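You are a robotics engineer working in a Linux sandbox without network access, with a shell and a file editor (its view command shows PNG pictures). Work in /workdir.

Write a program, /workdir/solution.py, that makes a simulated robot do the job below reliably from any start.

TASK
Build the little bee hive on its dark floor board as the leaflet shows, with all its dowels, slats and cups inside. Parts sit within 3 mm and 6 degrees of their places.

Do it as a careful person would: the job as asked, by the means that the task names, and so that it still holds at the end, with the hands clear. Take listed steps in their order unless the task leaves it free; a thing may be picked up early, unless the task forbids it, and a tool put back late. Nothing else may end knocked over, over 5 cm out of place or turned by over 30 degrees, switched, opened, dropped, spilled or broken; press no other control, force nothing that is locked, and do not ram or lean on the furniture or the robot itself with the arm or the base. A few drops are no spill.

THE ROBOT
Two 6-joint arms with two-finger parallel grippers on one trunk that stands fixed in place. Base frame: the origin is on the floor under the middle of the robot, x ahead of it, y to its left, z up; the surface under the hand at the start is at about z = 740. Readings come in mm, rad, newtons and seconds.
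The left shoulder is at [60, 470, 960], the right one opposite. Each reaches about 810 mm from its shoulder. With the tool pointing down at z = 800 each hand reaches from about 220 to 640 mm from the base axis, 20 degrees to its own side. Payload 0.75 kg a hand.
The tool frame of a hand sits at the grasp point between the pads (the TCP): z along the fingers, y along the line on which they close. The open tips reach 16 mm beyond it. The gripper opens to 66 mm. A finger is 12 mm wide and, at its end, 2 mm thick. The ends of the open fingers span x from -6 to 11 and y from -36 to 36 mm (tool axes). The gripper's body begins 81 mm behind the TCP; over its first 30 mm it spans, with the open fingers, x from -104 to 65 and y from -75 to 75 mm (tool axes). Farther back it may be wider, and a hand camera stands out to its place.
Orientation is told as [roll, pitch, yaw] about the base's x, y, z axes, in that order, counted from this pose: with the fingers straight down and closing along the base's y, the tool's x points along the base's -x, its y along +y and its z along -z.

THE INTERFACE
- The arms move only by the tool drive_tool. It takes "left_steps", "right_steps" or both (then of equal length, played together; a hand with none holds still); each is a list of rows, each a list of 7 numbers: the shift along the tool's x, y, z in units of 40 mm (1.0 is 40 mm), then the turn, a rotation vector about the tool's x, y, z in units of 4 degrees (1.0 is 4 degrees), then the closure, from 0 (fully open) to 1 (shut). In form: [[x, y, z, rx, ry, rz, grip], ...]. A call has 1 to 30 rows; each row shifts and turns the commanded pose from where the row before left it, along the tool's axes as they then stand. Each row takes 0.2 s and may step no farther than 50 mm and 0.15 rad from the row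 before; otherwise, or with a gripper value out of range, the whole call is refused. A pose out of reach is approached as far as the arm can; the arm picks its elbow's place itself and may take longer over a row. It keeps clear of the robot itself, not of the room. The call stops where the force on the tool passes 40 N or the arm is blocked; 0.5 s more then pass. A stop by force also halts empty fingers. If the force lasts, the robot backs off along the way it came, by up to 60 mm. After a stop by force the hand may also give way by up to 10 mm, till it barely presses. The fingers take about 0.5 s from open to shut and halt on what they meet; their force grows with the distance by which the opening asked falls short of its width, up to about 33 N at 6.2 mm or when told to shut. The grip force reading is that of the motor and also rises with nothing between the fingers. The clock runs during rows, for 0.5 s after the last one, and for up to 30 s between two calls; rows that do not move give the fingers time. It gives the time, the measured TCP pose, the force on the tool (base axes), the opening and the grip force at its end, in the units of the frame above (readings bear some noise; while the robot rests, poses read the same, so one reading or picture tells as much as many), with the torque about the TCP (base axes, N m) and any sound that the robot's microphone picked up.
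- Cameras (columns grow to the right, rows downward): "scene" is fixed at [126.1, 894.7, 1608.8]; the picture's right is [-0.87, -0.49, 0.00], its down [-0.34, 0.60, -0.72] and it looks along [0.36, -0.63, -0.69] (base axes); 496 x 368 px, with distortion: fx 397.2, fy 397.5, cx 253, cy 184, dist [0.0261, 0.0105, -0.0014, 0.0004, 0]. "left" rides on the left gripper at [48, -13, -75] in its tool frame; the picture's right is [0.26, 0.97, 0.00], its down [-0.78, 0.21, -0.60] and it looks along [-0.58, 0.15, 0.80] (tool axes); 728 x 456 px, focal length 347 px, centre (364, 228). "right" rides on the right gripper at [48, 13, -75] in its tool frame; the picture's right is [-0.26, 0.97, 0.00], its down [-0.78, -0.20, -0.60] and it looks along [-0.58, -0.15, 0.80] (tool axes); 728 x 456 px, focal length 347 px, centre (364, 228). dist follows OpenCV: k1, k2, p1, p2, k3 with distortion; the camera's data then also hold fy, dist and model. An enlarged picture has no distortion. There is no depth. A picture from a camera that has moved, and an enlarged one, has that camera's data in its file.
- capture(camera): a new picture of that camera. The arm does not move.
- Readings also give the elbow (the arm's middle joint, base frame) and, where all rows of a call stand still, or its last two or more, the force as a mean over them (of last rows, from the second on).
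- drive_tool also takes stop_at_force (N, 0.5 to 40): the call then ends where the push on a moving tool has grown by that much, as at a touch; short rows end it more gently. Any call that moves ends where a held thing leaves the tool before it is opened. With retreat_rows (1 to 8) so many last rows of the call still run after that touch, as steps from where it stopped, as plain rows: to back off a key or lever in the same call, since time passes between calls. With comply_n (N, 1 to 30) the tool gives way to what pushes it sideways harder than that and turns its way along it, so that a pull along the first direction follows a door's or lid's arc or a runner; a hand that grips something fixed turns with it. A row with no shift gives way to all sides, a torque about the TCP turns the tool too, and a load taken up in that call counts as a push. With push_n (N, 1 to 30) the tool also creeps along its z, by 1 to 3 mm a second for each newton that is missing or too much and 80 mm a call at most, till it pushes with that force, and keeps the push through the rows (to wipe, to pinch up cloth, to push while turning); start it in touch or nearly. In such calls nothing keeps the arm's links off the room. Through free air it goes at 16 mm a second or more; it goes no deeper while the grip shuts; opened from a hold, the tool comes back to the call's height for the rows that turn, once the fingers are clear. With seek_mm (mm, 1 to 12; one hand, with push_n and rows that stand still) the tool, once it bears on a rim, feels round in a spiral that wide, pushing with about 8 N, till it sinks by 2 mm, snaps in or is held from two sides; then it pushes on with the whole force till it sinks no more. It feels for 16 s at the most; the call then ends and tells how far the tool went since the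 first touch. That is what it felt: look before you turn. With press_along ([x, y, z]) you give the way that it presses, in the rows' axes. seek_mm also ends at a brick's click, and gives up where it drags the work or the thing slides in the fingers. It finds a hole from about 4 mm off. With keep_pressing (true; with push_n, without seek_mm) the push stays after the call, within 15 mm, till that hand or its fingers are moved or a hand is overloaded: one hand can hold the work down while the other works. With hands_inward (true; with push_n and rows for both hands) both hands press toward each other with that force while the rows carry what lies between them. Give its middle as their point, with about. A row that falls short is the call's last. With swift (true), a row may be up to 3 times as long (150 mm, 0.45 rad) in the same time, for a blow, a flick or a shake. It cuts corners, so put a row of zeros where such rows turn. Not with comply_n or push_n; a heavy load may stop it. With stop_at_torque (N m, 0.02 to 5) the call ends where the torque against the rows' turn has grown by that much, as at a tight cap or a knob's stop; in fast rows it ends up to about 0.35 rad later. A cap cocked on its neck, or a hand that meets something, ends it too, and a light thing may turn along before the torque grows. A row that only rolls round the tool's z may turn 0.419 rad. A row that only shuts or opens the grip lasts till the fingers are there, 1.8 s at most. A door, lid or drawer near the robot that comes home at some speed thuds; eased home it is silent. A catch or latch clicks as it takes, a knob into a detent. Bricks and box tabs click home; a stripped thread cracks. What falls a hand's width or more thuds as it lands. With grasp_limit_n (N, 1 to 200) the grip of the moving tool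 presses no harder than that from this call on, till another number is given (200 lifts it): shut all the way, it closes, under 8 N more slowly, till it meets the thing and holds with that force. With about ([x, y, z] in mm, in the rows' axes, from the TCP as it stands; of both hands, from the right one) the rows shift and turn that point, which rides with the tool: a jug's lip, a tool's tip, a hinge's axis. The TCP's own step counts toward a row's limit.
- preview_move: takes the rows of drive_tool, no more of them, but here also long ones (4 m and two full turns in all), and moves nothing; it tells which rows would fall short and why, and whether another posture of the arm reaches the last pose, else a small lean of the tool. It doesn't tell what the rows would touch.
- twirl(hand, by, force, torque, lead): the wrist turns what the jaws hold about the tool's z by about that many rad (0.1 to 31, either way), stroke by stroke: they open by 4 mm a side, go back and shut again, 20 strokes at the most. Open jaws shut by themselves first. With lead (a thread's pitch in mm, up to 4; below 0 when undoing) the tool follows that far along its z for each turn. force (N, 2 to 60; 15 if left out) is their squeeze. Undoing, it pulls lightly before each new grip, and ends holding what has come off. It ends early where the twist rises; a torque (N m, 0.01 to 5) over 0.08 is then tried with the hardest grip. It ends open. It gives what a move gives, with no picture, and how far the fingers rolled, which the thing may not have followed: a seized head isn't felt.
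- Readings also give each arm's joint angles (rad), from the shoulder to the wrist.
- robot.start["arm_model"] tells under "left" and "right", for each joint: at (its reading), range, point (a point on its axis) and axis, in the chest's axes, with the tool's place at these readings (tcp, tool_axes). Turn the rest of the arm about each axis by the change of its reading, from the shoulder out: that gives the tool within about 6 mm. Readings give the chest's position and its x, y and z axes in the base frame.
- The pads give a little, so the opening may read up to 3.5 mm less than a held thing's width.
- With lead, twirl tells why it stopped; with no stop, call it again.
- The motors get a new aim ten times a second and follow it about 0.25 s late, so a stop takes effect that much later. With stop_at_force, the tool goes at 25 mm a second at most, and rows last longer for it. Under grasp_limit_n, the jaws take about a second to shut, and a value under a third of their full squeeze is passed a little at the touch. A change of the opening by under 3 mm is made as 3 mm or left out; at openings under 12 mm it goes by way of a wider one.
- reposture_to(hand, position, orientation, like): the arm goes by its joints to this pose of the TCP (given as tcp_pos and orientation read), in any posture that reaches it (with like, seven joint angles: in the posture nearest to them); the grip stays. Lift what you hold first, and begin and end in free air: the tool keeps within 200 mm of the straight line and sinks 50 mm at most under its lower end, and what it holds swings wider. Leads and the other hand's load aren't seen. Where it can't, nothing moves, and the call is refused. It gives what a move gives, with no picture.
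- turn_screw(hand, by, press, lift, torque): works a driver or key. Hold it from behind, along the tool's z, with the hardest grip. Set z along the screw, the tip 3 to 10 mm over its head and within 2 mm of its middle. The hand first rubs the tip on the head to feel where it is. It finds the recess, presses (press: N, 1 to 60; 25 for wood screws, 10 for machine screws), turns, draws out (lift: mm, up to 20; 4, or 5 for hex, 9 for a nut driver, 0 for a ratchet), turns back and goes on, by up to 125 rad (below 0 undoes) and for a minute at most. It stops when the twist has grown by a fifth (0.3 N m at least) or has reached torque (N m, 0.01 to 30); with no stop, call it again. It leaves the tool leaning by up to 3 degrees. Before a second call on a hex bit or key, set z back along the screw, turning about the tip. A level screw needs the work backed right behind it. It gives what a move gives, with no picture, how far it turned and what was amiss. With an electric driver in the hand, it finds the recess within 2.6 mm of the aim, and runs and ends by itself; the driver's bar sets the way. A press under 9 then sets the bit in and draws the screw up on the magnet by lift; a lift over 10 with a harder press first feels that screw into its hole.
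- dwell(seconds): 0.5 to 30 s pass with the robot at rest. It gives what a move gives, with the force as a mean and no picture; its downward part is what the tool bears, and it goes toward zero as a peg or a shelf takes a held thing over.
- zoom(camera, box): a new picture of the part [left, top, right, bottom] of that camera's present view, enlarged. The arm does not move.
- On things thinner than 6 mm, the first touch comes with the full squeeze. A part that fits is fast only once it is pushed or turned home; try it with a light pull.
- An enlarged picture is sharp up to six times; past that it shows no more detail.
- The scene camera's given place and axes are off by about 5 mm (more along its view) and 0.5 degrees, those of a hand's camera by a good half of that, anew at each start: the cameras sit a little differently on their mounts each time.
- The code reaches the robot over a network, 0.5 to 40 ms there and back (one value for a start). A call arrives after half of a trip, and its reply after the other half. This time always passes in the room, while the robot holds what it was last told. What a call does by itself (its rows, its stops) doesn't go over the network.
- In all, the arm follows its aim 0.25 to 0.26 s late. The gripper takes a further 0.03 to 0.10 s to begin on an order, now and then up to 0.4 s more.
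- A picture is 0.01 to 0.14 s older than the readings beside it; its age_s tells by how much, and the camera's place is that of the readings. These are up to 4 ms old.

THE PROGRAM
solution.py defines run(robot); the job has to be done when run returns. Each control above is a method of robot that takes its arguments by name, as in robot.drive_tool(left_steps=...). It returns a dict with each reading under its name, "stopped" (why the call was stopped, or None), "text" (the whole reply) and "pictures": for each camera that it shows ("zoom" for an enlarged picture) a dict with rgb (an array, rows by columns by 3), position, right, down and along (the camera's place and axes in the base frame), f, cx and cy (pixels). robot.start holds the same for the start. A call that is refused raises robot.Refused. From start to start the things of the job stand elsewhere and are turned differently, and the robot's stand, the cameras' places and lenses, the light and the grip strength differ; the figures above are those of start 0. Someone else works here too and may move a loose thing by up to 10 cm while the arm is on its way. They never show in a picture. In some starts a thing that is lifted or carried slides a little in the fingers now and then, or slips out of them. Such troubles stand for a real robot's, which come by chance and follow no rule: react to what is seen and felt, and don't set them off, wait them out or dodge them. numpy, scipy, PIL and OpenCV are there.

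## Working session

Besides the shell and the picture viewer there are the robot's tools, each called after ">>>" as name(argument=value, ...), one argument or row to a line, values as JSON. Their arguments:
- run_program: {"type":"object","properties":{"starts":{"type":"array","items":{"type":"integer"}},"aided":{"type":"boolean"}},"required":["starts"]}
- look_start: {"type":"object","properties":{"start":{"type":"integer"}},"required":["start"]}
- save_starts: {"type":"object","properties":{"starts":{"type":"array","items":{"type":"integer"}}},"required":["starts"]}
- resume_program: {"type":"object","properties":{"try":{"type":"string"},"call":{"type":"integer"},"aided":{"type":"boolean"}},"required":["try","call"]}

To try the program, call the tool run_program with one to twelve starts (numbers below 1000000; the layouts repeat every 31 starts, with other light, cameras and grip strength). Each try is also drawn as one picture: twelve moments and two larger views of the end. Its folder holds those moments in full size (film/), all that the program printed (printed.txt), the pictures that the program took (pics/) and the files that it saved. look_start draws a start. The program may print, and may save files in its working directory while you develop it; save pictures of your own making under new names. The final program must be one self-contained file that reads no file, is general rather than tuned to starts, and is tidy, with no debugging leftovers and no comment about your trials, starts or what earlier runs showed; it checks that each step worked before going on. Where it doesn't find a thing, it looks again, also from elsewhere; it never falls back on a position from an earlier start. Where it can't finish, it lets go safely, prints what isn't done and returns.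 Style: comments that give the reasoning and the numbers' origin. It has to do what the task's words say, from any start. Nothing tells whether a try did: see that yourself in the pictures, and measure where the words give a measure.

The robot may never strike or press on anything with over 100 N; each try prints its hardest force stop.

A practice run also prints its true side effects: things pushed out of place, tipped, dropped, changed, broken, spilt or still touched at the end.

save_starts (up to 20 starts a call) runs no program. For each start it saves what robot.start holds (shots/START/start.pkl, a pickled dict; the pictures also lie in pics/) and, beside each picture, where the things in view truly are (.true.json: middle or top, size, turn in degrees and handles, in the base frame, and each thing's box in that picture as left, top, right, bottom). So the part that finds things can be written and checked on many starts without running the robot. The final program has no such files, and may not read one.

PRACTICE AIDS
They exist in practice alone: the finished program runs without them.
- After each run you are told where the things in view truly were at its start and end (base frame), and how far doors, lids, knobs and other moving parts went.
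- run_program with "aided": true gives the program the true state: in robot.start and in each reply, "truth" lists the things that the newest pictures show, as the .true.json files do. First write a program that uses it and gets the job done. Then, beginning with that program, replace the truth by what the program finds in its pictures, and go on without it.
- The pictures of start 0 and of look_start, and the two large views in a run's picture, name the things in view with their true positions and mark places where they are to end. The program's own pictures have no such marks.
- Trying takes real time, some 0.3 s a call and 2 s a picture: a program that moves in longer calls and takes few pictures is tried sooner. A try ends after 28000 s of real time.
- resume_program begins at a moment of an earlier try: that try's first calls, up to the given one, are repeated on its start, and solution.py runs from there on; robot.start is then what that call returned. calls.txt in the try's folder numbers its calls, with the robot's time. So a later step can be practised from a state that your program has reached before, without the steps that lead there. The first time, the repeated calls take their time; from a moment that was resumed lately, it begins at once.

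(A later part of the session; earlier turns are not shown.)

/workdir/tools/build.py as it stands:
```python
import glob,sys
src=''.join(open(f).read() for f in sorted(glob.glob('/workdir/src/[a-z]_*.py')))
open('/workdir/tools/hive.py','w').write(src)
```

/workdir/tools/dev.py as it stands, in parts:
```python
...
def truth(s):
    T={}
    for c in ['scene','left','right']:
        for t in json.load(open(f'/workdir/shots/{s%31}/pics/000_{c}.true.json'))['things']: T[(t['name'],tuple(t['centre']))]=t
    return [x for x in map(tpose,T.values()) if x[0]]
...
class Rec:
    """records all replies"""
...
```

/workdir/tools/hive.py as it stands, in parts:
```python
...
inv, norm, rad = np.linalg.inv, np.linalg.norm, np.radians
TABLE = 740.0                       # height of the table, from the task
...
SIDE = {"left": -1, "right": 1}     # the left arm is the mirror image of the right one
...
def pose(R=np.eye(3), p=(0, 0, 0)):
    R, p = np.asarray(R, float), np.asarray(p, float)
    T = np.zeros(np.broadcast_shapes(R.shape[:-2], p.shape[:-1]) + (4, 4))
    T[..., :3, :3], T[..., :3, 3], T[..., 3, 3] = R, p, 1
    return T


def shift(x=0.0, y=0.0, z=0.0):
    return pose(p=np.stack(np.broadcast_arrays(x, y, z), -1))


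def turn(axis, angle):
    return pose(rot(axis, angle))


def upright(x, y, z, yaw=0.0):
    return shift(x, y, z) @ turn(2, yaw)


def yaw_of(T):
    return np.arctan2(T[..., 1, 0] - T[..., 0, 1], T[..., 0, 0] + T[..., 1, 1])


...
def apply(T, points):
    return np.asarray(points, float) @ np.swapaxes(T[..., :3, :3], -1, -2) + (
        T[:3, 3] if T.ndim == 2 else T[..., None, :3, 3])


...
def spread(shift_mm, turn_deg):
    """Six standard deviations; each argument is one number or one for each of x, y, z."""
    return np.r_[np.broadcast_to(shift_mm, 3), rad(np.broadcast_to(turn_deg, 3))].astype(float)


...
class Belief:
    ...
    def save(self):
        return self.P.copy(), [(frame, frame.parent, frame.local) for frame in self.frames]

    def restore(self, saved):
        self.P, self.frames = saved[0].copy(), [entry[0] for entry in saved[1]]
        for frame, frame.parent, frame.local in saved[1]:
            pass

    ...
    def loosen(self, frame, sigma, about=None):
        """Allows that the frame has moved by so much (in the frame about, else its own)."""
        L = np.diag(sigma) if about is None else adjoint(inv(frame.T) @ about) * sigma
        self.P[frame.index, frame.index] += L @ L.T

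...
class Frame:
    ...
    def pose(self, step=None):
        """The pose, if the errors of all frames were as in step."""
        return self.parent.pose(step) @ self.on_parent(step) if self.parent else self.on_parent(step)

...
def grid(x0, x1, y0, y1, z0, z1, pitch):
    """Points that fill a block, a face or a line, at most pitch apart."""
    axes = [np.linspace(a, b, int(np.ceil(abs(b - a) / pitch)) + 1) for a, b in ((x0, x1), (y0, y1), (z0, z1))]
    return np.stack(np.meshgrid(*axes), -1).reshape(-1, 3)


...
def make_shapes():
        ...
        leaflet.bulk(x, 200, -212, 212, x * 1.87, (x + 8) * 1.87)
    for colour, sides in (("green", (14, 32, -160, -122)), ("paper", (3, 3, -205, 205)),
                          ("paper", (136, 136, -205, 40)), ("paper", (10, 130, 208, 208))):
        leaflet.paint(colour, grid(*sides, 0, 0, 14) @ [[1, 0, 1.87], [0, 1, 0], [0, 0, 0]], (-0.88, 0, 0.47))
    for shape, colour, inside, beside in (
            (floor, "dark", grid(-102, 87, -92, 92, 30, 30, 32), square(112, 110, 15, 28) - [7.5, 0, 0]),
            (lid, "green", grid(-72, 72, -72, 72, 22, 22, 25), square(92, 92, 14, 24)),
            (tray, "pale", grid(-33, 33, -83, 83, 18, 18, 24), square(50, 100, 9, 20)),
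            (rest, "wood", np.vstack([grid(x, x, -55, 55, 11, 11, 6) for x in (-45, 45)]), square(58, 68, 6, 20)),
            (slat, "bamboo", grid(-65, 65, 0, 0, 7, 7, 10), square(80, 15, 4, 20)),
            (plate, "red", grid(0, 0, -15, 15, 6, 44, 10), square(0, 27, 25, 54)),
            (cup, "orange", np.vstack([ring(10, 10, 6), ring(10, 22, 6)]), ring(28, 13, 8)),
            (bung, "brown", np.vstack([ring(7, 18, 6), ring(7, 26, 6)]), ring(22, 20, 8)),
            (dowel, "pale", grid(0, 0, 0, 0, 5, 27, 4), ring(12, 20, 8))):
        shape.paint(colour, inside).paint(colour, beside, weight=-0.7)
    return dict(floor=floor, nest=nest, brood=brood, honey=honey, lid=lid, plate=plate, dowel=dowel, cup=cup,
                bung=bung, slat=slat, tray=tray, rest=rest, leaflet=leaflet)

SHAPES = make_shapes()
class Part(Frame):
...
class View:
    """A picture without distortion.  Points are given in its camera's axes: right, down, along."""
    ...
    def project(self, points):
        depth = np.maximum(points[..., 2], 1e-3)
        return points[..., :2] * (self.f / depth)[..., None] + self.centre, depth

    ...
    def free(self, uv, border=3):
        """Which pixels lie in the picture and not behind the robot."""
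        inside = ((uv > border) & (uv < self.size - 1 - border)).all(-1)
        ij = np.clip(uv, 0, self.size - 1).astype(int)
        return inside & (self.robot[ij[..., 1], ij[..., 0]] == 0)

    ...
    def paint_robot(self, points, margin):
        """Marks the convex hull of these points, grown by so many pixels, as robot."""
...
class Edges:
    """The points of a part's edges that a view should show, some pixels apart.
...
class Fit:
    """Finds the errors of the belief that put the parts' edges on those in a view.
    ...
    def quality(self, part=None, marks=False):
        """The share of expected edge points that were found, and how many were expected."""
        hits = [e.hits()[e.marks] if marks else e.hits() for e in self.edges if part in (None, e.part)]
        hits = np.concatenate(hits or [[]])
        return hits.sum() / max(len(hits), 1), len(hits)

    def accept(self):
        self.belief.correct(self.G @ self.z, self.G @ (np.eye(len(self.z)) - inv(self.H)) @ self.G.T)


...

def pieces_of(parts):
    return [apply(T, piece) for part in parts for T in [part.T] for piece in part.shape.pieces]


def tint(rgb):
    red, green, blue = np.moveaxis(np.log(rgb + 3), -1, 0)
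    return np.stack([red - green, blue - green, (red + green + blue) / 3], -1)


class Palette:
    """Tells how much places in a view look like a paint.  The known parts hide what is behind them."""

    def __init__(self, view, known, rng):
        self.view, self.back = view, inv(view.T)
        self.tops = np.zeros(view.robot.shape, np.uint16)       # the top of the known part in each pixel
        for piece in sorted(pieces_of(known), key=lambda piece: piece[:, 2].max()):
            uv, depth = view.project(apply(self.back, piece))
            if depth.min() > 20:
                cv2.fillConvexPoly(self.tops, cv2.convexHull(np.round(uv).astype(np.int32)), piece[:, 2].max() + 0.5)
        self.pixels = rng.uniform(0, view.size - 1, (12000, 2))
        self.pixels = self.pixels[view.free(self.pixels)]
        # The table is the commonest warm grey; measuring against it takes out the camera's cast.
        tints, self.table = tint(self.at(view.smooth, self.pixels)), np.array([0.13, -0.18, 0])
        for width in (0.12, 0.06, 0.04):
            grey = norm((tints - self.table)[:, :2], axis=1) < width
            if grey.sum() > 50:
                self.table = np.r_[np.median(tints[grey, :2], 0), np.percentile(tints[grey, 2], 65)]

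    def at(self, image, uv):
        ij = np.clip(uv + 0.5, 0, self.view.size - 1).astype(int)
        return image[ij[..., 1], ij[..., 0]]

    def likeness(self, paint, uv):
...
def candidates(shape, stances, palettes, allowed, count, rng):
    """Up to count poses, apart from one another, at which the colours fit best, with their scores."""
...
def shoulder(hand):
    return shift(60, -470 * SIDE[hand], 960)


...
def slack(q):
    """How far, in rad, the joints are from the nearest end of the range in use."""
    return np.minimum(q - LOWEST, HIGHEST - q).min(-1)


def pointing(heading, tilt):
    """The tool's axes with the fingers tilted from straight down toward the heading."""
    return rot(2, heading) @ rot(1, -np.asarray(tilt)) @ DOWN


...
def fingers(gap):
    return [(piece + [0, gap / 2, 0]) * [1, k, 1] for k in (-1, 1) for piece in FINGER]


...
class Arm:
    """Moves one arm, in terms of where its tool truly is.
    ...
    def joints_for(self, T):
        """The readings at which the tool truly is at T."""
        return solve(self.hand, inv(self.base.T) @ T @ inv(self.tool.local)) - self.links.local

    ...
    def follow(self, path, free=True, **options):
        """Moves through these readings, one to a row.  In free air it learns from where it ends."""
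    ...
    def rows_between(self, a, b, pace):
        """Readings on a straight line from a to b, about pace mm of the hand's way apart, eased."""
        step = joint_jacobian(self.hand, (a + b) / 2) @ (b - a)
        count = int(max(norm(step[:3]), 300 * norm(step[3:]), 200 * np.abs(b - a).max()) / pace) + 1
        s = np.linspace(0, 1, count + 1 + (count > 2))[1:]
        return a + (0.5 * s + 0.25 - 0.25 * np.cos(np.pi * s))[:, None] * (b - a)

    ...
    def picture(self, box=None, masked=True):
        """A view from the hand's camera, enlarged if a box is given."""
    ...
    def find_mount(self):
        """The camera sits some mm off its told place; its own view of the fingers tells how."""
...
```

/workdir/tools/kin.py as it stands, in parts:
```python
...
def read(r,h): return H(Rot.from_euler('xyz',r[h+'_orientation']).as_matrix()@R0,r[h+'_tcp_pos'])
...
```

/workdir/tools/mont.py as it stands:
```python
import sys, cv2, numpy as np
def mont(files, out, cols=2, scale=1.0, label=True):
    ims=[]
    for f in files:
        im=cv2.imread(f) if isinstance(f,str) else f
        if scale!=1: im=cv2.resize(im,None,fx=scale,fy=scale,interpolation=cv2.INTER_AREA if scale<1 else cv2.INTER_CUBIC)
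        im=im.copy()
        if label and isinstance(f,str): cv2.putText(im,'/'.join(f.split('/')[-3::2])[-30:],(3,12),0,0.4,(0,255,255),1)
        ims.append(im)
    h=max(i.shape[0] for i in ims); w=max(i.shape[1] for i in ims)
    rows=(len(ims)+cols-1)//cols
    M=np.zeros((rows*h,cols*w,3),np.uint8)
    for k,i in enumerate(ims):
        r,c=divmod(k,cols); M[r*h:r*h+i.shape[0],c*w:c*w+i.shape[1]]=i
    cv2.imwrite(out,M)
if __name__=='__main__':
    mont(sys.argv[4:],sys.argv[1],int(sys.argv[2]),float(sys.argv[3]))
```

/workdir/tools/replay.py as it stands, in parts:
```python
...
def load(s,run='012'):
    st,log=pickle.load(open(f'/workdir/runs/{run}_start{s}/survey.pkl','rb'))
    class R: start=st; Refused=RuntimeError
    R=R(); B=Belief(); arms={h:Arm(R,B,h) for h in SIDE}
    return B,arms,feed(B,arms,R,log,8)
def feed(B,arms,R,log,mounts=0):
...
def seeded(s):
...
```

```bash
cd /workdir; python3 - <<'E'
s=open('src/c_shapes.py').read()
a=s.index('            (rest, "wood"'); b=s.index('            (slat, "bamboo"')
s=s[:a]+s[b:]
s+='''

def pieces_of(parts):
    return [apply(T, piece) for part in parts for T in [part.T] for piece in part.shape.pieces]


class Relief:
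    """How high things stand, as a map with a pixel to the mm.  The hand always comes from above,
    so where it clears this map it also clears all on its way down."""

    CORNER, SIZE = np.array([0, -900]), np.array([1150, 1950])

    def __init__(self, pieces):
        self.pieces, self.maps = sorted(pieces, key=lambda piece: piece[:, 2].max()), {}

    def height(self, points, margin=0):
        """The highest top within margin mm of each point."""
        if margin not in self.maps:
            image = self.maps[margin] = np.full(self.SIZE[::-1], TABLE, np.float32)
            for piece in self.pieces:
                hull = cv2.convexHull(np.round(piece[:, :2] - self.CORNER).astype(np.int32))
                cv2.fillConvexPoly(image, hull, piece[:, 2].max())
                cv2.polylines(image, [hull], True, piece[:, 2].max(), max(2 * margin, 1))
        ij = np.clip(points[..., :2] - self.CORNER + 0.5, 0, self.SIZE - 1).astype(np.int32)
        return self.maps[margin][ij[..., 1], ij[..., 0]]

    def headroom(self, T, cloud, margin):
        """For each pose, how far the cloud is above all that lies within margin mm of it."""
        room = [(points[..., 2] - self.height(points, margin)).min(-1)
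                for k in range(0, len(T), 500) for points in [apply(T[k:k + 500], cloud)]]
        return np.concatenate(room or [[]])
'''
open('src/c_shapes.py','w').write(s)
s=open('src/e_hunt.py').read()
a=s.index('def pieces_of'); b=s.index('def tint')
s=s[:a]+s[b:]
open('src/e_hunt.py','w').write(s)
E
cat > src/g_bench.py <<'E'

# ---------------------------------------------------------------------------------------------
# The bench: both arms, and the things found on the table
# ---------------------------------------------------------------------------------------------

# What there is to find, big things first: they set the arms right and hide less than they show.
THINGS = dict(nest=1, brood=1, lid=1, honey=1, floor=1, tray=1, leaflet=1, slat=3, rest=1, plate=1, cup=2,
              bung=1, dowel=6)
# Quarter turns that look much the same, and that the marks have to tell apart.
LOOK_ALIKE = dict(nest=(0, 1, 2, 3), brood=(0, 1, 2, 3), honey=(0, 1, 2, 3), floor=(0, 1, 2, 3), lid=(0, 1),
                  tray=(0, 2), plate=(0, 2))
REST_H = 12.0


class Bench:
    def __init__(self, robot):
        self.robot, self.belief, self.parts = robot, Belief(), []
        self.arms = {hand: Arm(robot, self.belief, hand) for hand in SIDE}
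        self.rng = np.random.default_rng(1)

    def all(self, kind):
        return [part for part in self.parts if part.kind == kind]

    def relief(self, without=()):
        return Relief(pieces_of(part for part in self.parts if part not in without))

    def evidence(self, part, views, most):
        """Fits the part in the views that show most of it.  Gives the share of its edges that was
        found, and the number of marks found less those missed."""
        def shown(view):
            back = inv(view.T)
            return len(Edges(view, part, {p: back @ p.T for p in [part, *self.parts]}, 6).uv)

        counts = np.array([shown(view) for view in views])
        found, marks = np.zeros(2), 0.0
        for k in np.argsort(-counts)[:most]:
            if counts[k] >= max(10, 0.15 * counts.max()):
                fit = Fit(views[k], [part], self.parts, 6000)
                (share, n), (mark_share, mark_n) = fit.quality(), fit.quality(marks=True)
                found, marks = found + [share * n, n], marks + (mark_share - 0.5) * mark_n
                if share > 0.55:
                    fit.accept()
        return found[0] / max(found[1], 15), marks

    def confirm(self, kind, T, views, sigma):
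        """Takes up a part near T if the edges bear it out."""
        before, best = self.belief.save(), None
        for quarter in LOOK_ALIKE.get(kind, (0,)):
            self.belief.restore(before)
            part = Part(self.belief, kind, None, T @ turn(2, quarter * np.pi / 2), spread(0, 0))
            self.belief.loosen(part, sigma, pose(p=T[:3, 3]))
            share, marks = self.evidence(part, views, 4)
            note("confirm", kind, quarter, T[:2, 3].round(), part.T[:2, 3].round(), round(share, 2), round(marks))
            if share > 0.55 and (best is None or marks > best[0]):
                best = marks, part, self.belief.save()
        self.belief.restore(best[2] if best else before)
        if best:
            self.parts.append(best[1])
            return best[1]

    def hunt(self, kind, views, wanted):
        """Looks in these views for so many more parts of a kind; gives those that it found."""
        relief, shape, found = self.relief(), SHAPES[kind], []

        def allowed(T):
            reach = np.minimum(*(norm(T[:, :2, 3] - shoulder(hand)[:2, 3], axis=1) for hand in SIDE))
            return (reach < 900) & (T[:, 0, 3] > 150) & (relief.height(T[:, :3, 3]) < T[:, 2, 3] + 2)

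        if kind == "rest":
            guesses = [(1, shift(z=-REST_H) @ slat.T) for slat in self.all("slat")]
        else:
            stances = [shift(z=TABLE + REST_H * (kind == "slat"))]
            palettes = [Palette(view, self.parts, self.rng) for view in views]
            guesses = candidates(shape, stances, palettes, allowed, 2 * wanted + 2, self.rng)
        size = np.ptp(shape.cloud[:, :2], axis=0).mean()
        for score, T in guesses:
            if len(found) < wanted and (kind == "rest" or allowed(T[None])[0]):
                note("score", round(score, 1))
                part = self.confirm(kind, T, views, spread([2 + size / 20, 2 + size / 20, 0.1], [0.1, 0.1, 6]))
                if part:
                    found.append(part)
                    relief = self.relief()
        return found

    def align(self, views):
        """Sets the arms right by the big parts, in all these views."""
        big = [part for part in self.parts if len(part.shape.points) > 800]
        for view in views:
            fit = Fit(view, big, self.parts, 6000)
            share, n = fit.quality()
            if share > 0.65 and n > 60:
                fit.accept()
E
cat >> tools/build.py <<'E'
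open('/workdir/tools/hive.py','a').write('''
LOG=None
def note(*a):
    if LOG: print(*a,file=LOG,flush=True)
''')
E
python3 tools/build.py
cat > /tmp/h.py <<'E'
import sys; sys.path.insert(0,'/workdir/tools')
from replay import *
for s in map(int,sys.argv[1:]):
    st,log=pickle.load(open(f'/workdir/runs/012_start{s}/survey.pkl','rb'))
    class R: start=st; Refused=RuntimeError
    R=R(); b=Bench(R); views=feed(b.belief,b.arms,R,log,8); hv.LOG=open(f'/tmp/h{s}.log','w'); t=time.time()
    for kind,n in THINGS.items():
        got=b.hunt(kind,views,n)
        if kind in('nest','brood','lid','honey','floor'): b.align(views)
    tr=truth(s); o=[]
    for p in b.parts:
        c=[T for k,T in tr if k==p.kind]
        if c:
            T=min(c,key=lambda T:norm(T[:2,3]-p.T[:2,3])); m={'lid':180,'slat':180}.get(p.kind,360); o.append('%s:%.0f,%.0f'%(p.kind[:2],*(p.T[:2,3]-T[:2,3]))+('' if p.kind in('dowel','cup','bung') else '/%.1f'%((np.degrees(yaw_of(p.T)-yaw_of(T))+m/2)%m-m/2)))
        else: o.append('%s@%.0f,%.0f/%.0f'%(p.kind[:2],*p.T[:2,3],np.degrees(yaw_of(p.T))))
    print(s,'%.0fs'%(time.time()-t),len(b.parts),' '.join(o))
E
(python3 /tmp/h.py 4 0 6 & python3 /tmp/h.py 1 10 15; wait); cat /tmp/h0.log | tr '\n' '|' | sed 's/confirm//g'
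```

```text
4 18s 21 ne:-3,3/0.3 br:-3,3/-0.4 li:-3,2/-0.3 ho:-2,2/-0.3 fl@547,-27/0 tr@412,178/-0 le@759,311/-6 sl:-2,3/-0.5 sl:-3,3/-0.3 sl:-2,3/-0.5 re@438,-235/32 pl:-3,3/-0.5 cu:-3,3 cu:-2,3 bu@390,300/-167 do:-3,3 do:-2,3 do:-4,3 do:-2,3 do:-3,3 do:-3,3
0 18s 21 ne:-1,-6/-0.0 br:-1,-6/-0.2 li:-6,-7/-0.1 ho:-5,-6/-0.3 fl@497,114/-0 tr@363,320/-0 le@729,467/-2 sl:-4,-4/0.1 sl:-4,-5/-0.2 sl:-4,-5/0.0 re@363,-73/177 pl:-2,-5/-0.1 cu:-6,-5 cu:-5,-4 bu@413,524/-14 do:-3,-4 do:-3,-8 do:-3,-4 do:-1,-4 do:-2,-5 do:158,165
6 17s 21 ne:6,-8/-0.5 br:10,-7/-0.3 li:-2,-9/-0.6 ho:1,-8/-0.6 fl@504,213/-1 tr@371,419/-1 le@736,453/-5 sl:1,-5/-1.0 sl:2,-6/-1.2 sl:2,-6/-1.1 re@338,-26/-25 pl:7,-7/-1.3 cu:-3,-6 cu:3,-5 bu@311,247/131 do:7,-6 do:3,-5 do:7,-6 do:4,-5 do:5,-4 do:3,-4
score 3.8| nest 0 [550. 343.] [558. 356.] 0.82 -27| nest 1 [550. 343.] [558. 354.] 0.62 -29| nest 2 [550. 343.] [557. 356.] 0.82 56| nest 3 [550. 343.] [558. 356.] 0.54 -51|score 10.5| brood 0 [558. 580.] [558. 579.] 0.87 20| brood 1 [558. 580.] [558. 579.] 0.83 -23| brood 2 [558. 580.] [558. 579.] 0.8 -38| brood 3 [558. 580.] [558. 579.] 0.78 -44|score 7.3| lid 0 [ 662. -296.] [ 659. -295.] 0.86 180| lid 1 [ 662. -296.] [ 662. -296.] 0.49 -196|score 14.1| honey 0 [552. -90.] [549. -88.] 0.72 -68| honey 1 [552. -90.] [549. -89.] 0.74 -42| honey 2 [552. -90.] [549. -88.] 0.73 -43| honey 3 [552. -90.] [550. -88.] 0.86 73|score 5.4| floor 0 [495. 107.] [486. 108.] 0.61 -32| floor 1 [495. 107.] [497. 115.] 0.88 30| floor 2 [495. 107.] [487. 125.] 0.6 -27| floor 3 [495. 107.] [483. 116.] 0.8 -26|score 3.6| tray 0 [367. 317.] [363. 321.] 0.76 78| tray 2 [367. 317.] [362. 321.] 0.57 -75|score 18.9| leaflet 0 [726. 465.] [728. 468.] 0.94 0|score 3.4| slat 0 [365. -60.] [364. -57.] 0.71 0|score 3.1| slat 0 [ 363. -102.]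 [363. -99.] 0.68 0|score 3.1| slat 0 [ 361. -143.] [ 360. -140.] 0.74 0|score 1| rest 0 [365. -57.] [363. -73.] 0.59 0|score 3.1| plate 0 [349. 450.] [348. 450.] 0.64 -19| plate 2 [349. 450.] [348. 450.] 0.8 4|score 4.0| cup 0 [ 430. -222.] [ 432. -224.] 0.72 0|score 4.0| cup 0 [ 339. -232.] [ 339. -228.] 0.74 0|score 4.3| bung 0 [416. 524.] [415. 524.] 0.82 0|score 4.1| dowel 0 [353. 118.] [352. 116.] 0.7 0|score 3.8| dowel 0 [668. 131.] [671. 132.] 0.73 0|score 3.5| dowel 0 [ 402. -158.] [ 402. -156.] 0.48 0|score 3.4| dowel 0 [324. 189.] [325. 188.] 0.75 0|score 3.1| dowel 0 [281. 329.] [281. 328.] 0.75 0|score 2.7| dowel 0 [424. 289.] [422. 293.] 0.65 0|score 2.5| dowel 0 [ 312. -150.] [ 312. -150.] 0.41 0|score 1.5| dowel 0 [ 399. -128.] [ 399. -128.] 0.44 0|score 1.1| dowel 0 [ 497. -960.] [ 497. -960.] 0.31 0|score 0.9| dowel 0 [ 503. -978.] [ 503. -978.] 0.46 0|score 0.8| dowel 0 [ 353. -232.] [ 353. -232.] 0.42 0|score 0.7| dowel 0 [448. 573.] [453. 574.] 0.63 0|Traceback (most recent call last):
  File "/tmp/h.py", line 9, in <module>
    if kind in('nest','brood','lid','honey','floor'): b.align(views)
                                                      ~~~~~~~^^^^^^^
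  File "/workdir/tools/hive.py", line 1066, in align
    fit = Fit(view, big, self.parts, 6000)
  File "/workdir/tools/hive.py", line 577, in __init__
    A = np.vstack([self.belief.jacobian(p, view.camera, p.T) for p in self.parts])
    return _nx.concatenate(arrs, 0, dtype=dtype, casting=casting)
           ~~~~~~~~~~~~~~~^^^^^^^^^^^^^^^^^^^^^^^^^^^^^^^^^^^^^^^
ValueError: need at least one array to concatenate
```

```bash
cd /workdir; cat > /tmp/r.py <<'E'
import sys; sys.path.insert(0,'/workdir/tools')
from replay import *
B,arms,views,parts=seeded(0); rng=np.random.default_rng(0)
ims=[]
for X in ((295,409),(282,331),(456,579)):
  T=upright(*X,740); row=[]
  for v in views:
    uv,d=v.project(apply(inv(v.T),[[*X,755]]))
    if v.free(uv)[0] and d[0]<800:
        u,w=uv[0]; im=cv2.getRectSubPix(v.rgb[:,:,::-1].copy(),(44,44),(float(u),float(w))); im=cv2.resize(im,None,fx=4,fy=4,interpolation=cv2.INTER_CUBIC)
        p=Palette(v,[p for p in parts if p.kind!='dowel'],rng); cv2.putText(im,'%.2f %d'%(p.score(SHAPES['dowel'],T[None])[0],d[0]),(2,12),0,.45,(255,0,0)); row.append(im)
  ims+=(row+[np.zeros_like(row[0])]*9)[:9]
mont(ims,'view/a.png',9)
mont(['runs/012_start4/pics/%s_left.png'%k for k in ('005','008')],'view/b.png',2,.6)
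E
python3 /tmp/r.py
```

```text
[ WARN:0@2.708] global loadsave.cpp:275 findDecoder imread_('runs/012_start4/pics/005_left.png'): can't open/read file: check file path/integrity
Traceback (most recent call last):
  File "/tmp/r.py", line 14, in <module>
    mont(['runs/012_start4/pics/%s_left.png'%k for k in ('005','008')],'view/b.png',2,.6)
    ~~~~^^^^^^^^^^^^^^^^^^^^^^^^^^^^^^^^^^^^^^^^^^^^^^^^^^^^^^^^^^^^^^^^^^^^^^^^^^^^^^^^^
  File "/workdir/tools/mont.py", line 6, in mont
    if scale!=1: im=cv2.resize(im,None,fx=scale,fy=scale,interpolation=cv2.INTER_AREA if scale<1 else cv2.INTER_CUBIC)
                    ~~~~~~~~~~^^^^^^^^^^^^^^^^^^^^^^^^^^^^^^^^^^^^^^^^^^^^^^^^^^^^^^^^^^^^^^^^^^^^^^^^^^^^^^^^^^^^^^^^
cv2.error: OpenCV(4.12.0) /io/opencv/modules/imgproc/src/resize.cpp:4208: error: (-215:Assertion failed) !ssize.empty() in function 'resize'
```

View /workdir/view/a.png

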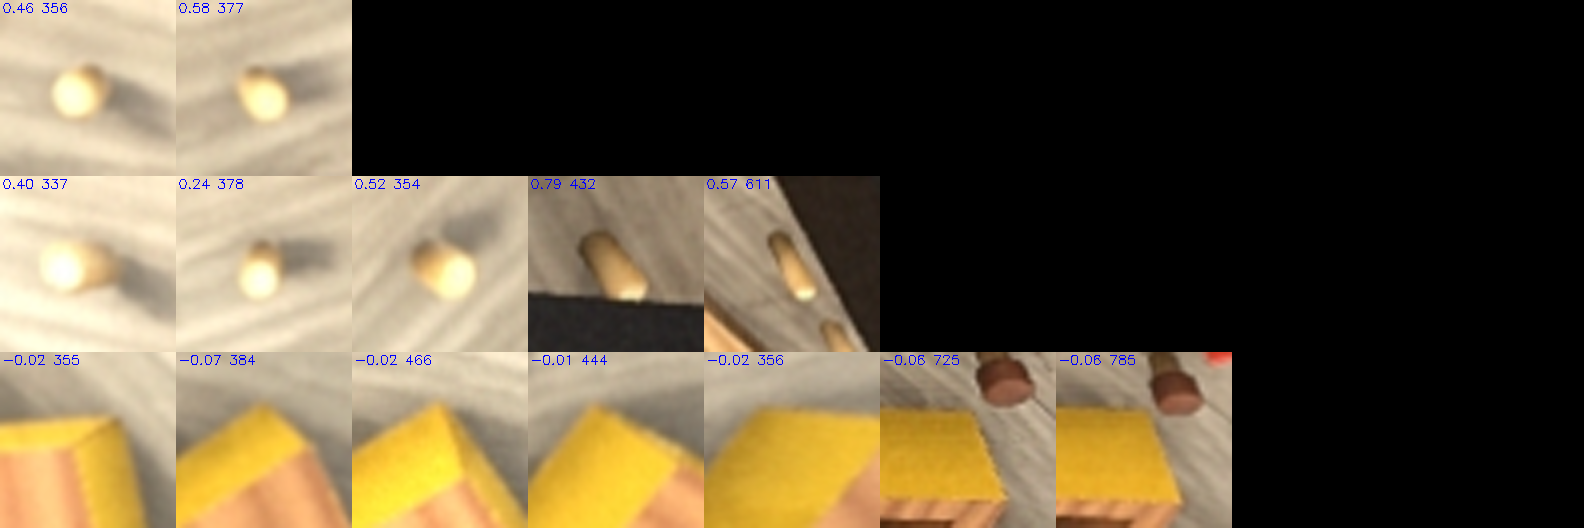

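View /workdir/view/b.png

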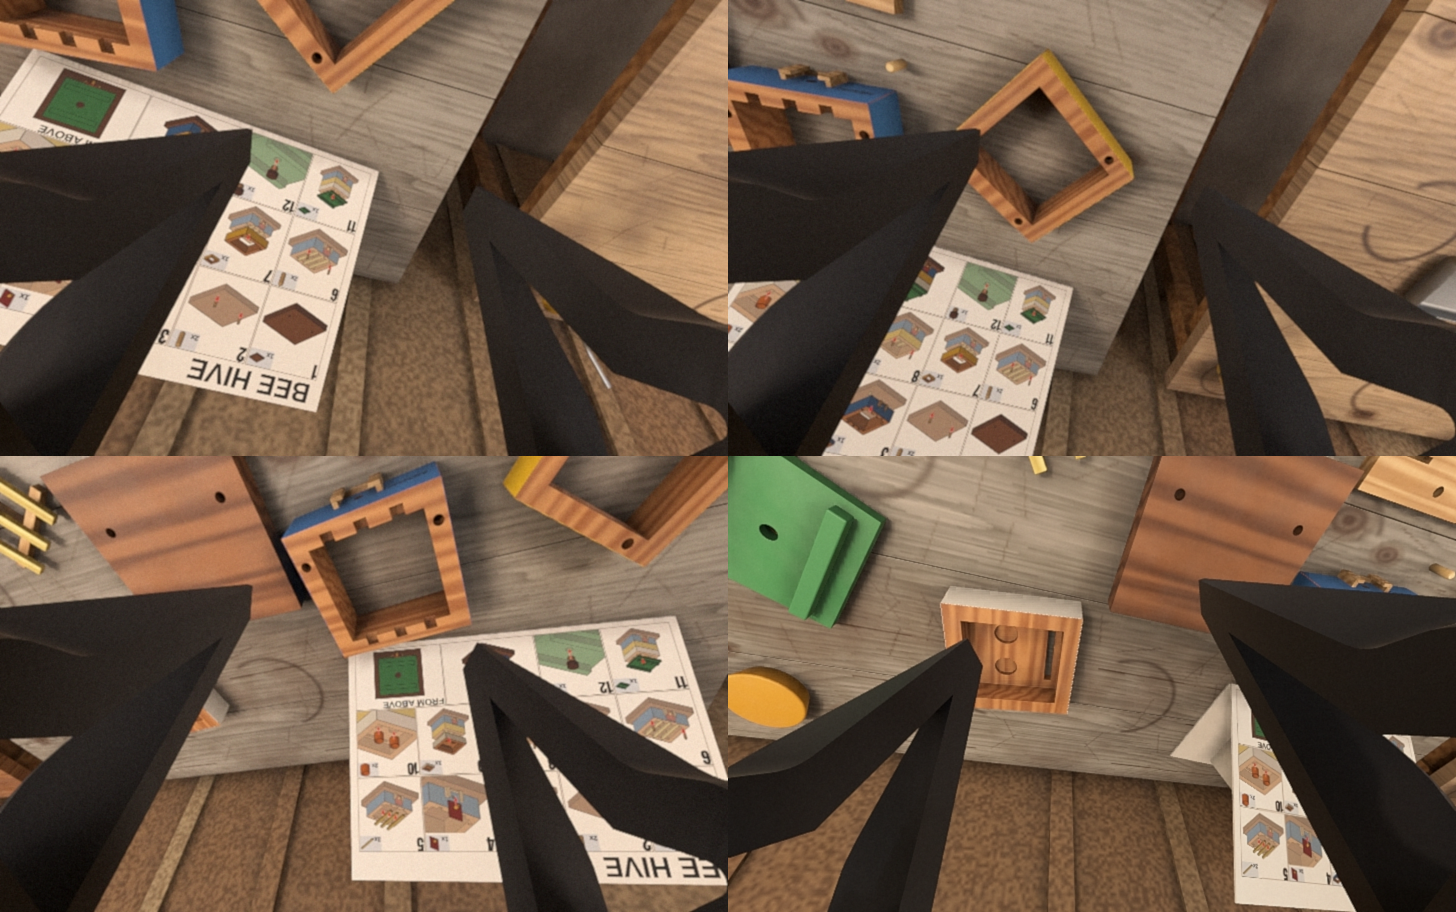

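```bash
cd /workdir; cat > /tmp/cov.py <<'E'
import sys; sys.path.insert(0,'/workdir/tools')
from replay import *
B,arms,views=load(4)
def polar(a,az,r,z,tilt):
    az=rad(az)*SIDE[a.hand]; return pose(pointing(az,rad(tilt)),shoulder(a.hand)[:3,3]*[1,1,0]+[r*np.cos(az),r*np.sin(az),z])
P=grid(240,800,-600,800,755,755,10); shp=(141,57)
ims=[]
for gap,S in ((66,[(az,r+(az==58)*30,1070,t+(az==58)*5) for az in (-30,0,30,58) for r,t in ((220,-8),(370,-5),(520,5))]),
   (3,[(az,r,1070,t) for az in (-12,22,55) for r,t in ((230,-22),(330,-12),(450,-5),(540,5))]),
   (3,[(az,r,1060,t) for az in (-10,22,55) for r,t in ((240,-25),(380,-15),(520,-2))]+[(38,560,1060,15)])):
  cnt=np.zeros(len(P))
  for h,a in arms.items():
    v=View(dict(rgb=np.zeros((456,728,3),np.uint8),f=347,cx=364,cy=228),a)
    for piece in fingers(gap): v.paint_robot(apply(inv(a.camera.local),piece),3)
    for s in S:
        T=polar(a,*s); sl=slack(a.joints_for(T))
        if sl<.05: print('slack',gap,s,sl)
        X=apply(inv(T@a.camera.local),P); uv,d=v.project(X); cnt+=v.free(uv,12)&(norm(X,axis=1)<560)
  im=cv2.applyColorMap(np.clip(cnt.reshape(shp).T[::-1,::-1]*36,0,255).astype(np.uint8),cv2.COLORMAP_JET); ims.append(cv2.resize(im,None,fx=4,fy=4,interpolation=0)); ims.append(cv2.resize(np.dstack([v.robot*200]*3),(364,228)))
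  print(np.bincount(cnt.astype(int)))
mont(ims,'view/a.png',2)
E
python3 /tmp/cov.py
```

```text
[ 111  286  974 2300 1764 1189 1046  317   47    3]
slack 3 (-12, 540, 1070, 5) -0.1640471630117863
slack 3 (22, 540, 1070, 5) -0.1640471630117863
slack 3 (55, 540, 1070, 5) -0.1640471630117863
slack 3 (-12, 540, 1070, 5) -0.1640471630117863
slack 3 (22, 540, 1070, 5) -0.1640471630117863
slack 3 (55, 540, 1070, 5) -0.1640471630117863
[ 461  495 1400 2762 1977  778  158    6]
slack 3 (-10, 520, 1060, -2) -0.1640471630117863
slack 3 (22, 520, 1060, -2) -0.1640471630117863
slack 3 (55, 520, 1060, -2) -0.1640471630117863
slack 3 (-10, 520, 1060, -2) -0.1640471630117863
slack 3 (22, 520, 1060, -2) -0.1640471630117863
slack 3 (55, 520, 1060, -2) -0.1640471630117863
[ 380 1166 2230 2678 1158  377   47    1]
```

View /workdir/view/a.png

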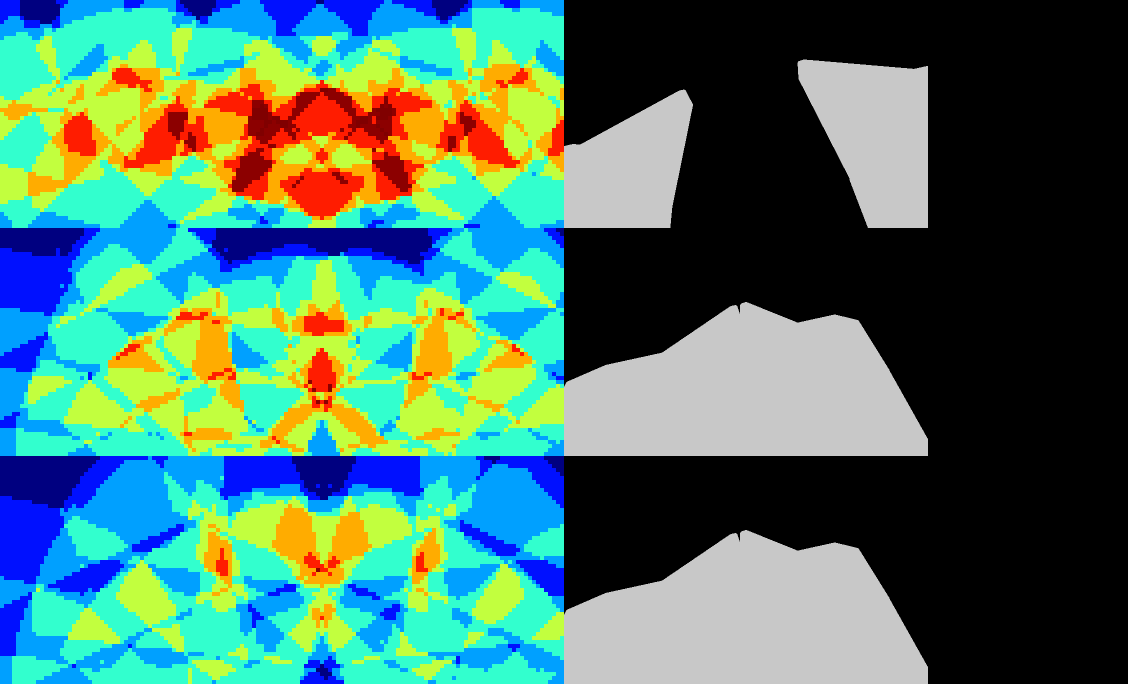

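```bash
cd /workdir; cat > solution.py <<'E'
import sys; sys.path.insert(0,'/workdir/tools')
from dev import *
def run(robot):
    R=Rec(robot); B=Belief(); arms={h:Arm(R,B,h) for h in SIDE}
    def go(a,T): a.follow(a.rows_between(a.q,a.joints_for(T),45))
    def polar(a,az,r,z,tilt):
        az=rad(az)*SIDE[a.hand]; return pose(pointing(az,rad(tilt)),shoulder(a.hand)[:3,3]*[1,1,0]+[r*np.cos(az),r*np.sin(az),z])
    for a in arms.values(): go(a,polar(a,-22,240,1070,-22)); a.find_mount()
    for h,a in arms.items():
        for k,az in enumerate((58,32,5,-22)):
            for r,tilt in ((240,-22),(370,-8),(515,5))[::(-1)**k]:
                go(a,polar(a,az,r+(az==58)*30,1070,tilt+(az==58)*8)); a.picture()
        go(a,polar(a,-50,240,1080,0))
    pickle.dump((robot.start,R.log),open('survey.pkl','wb'))
E
```

```text
(no output)
```

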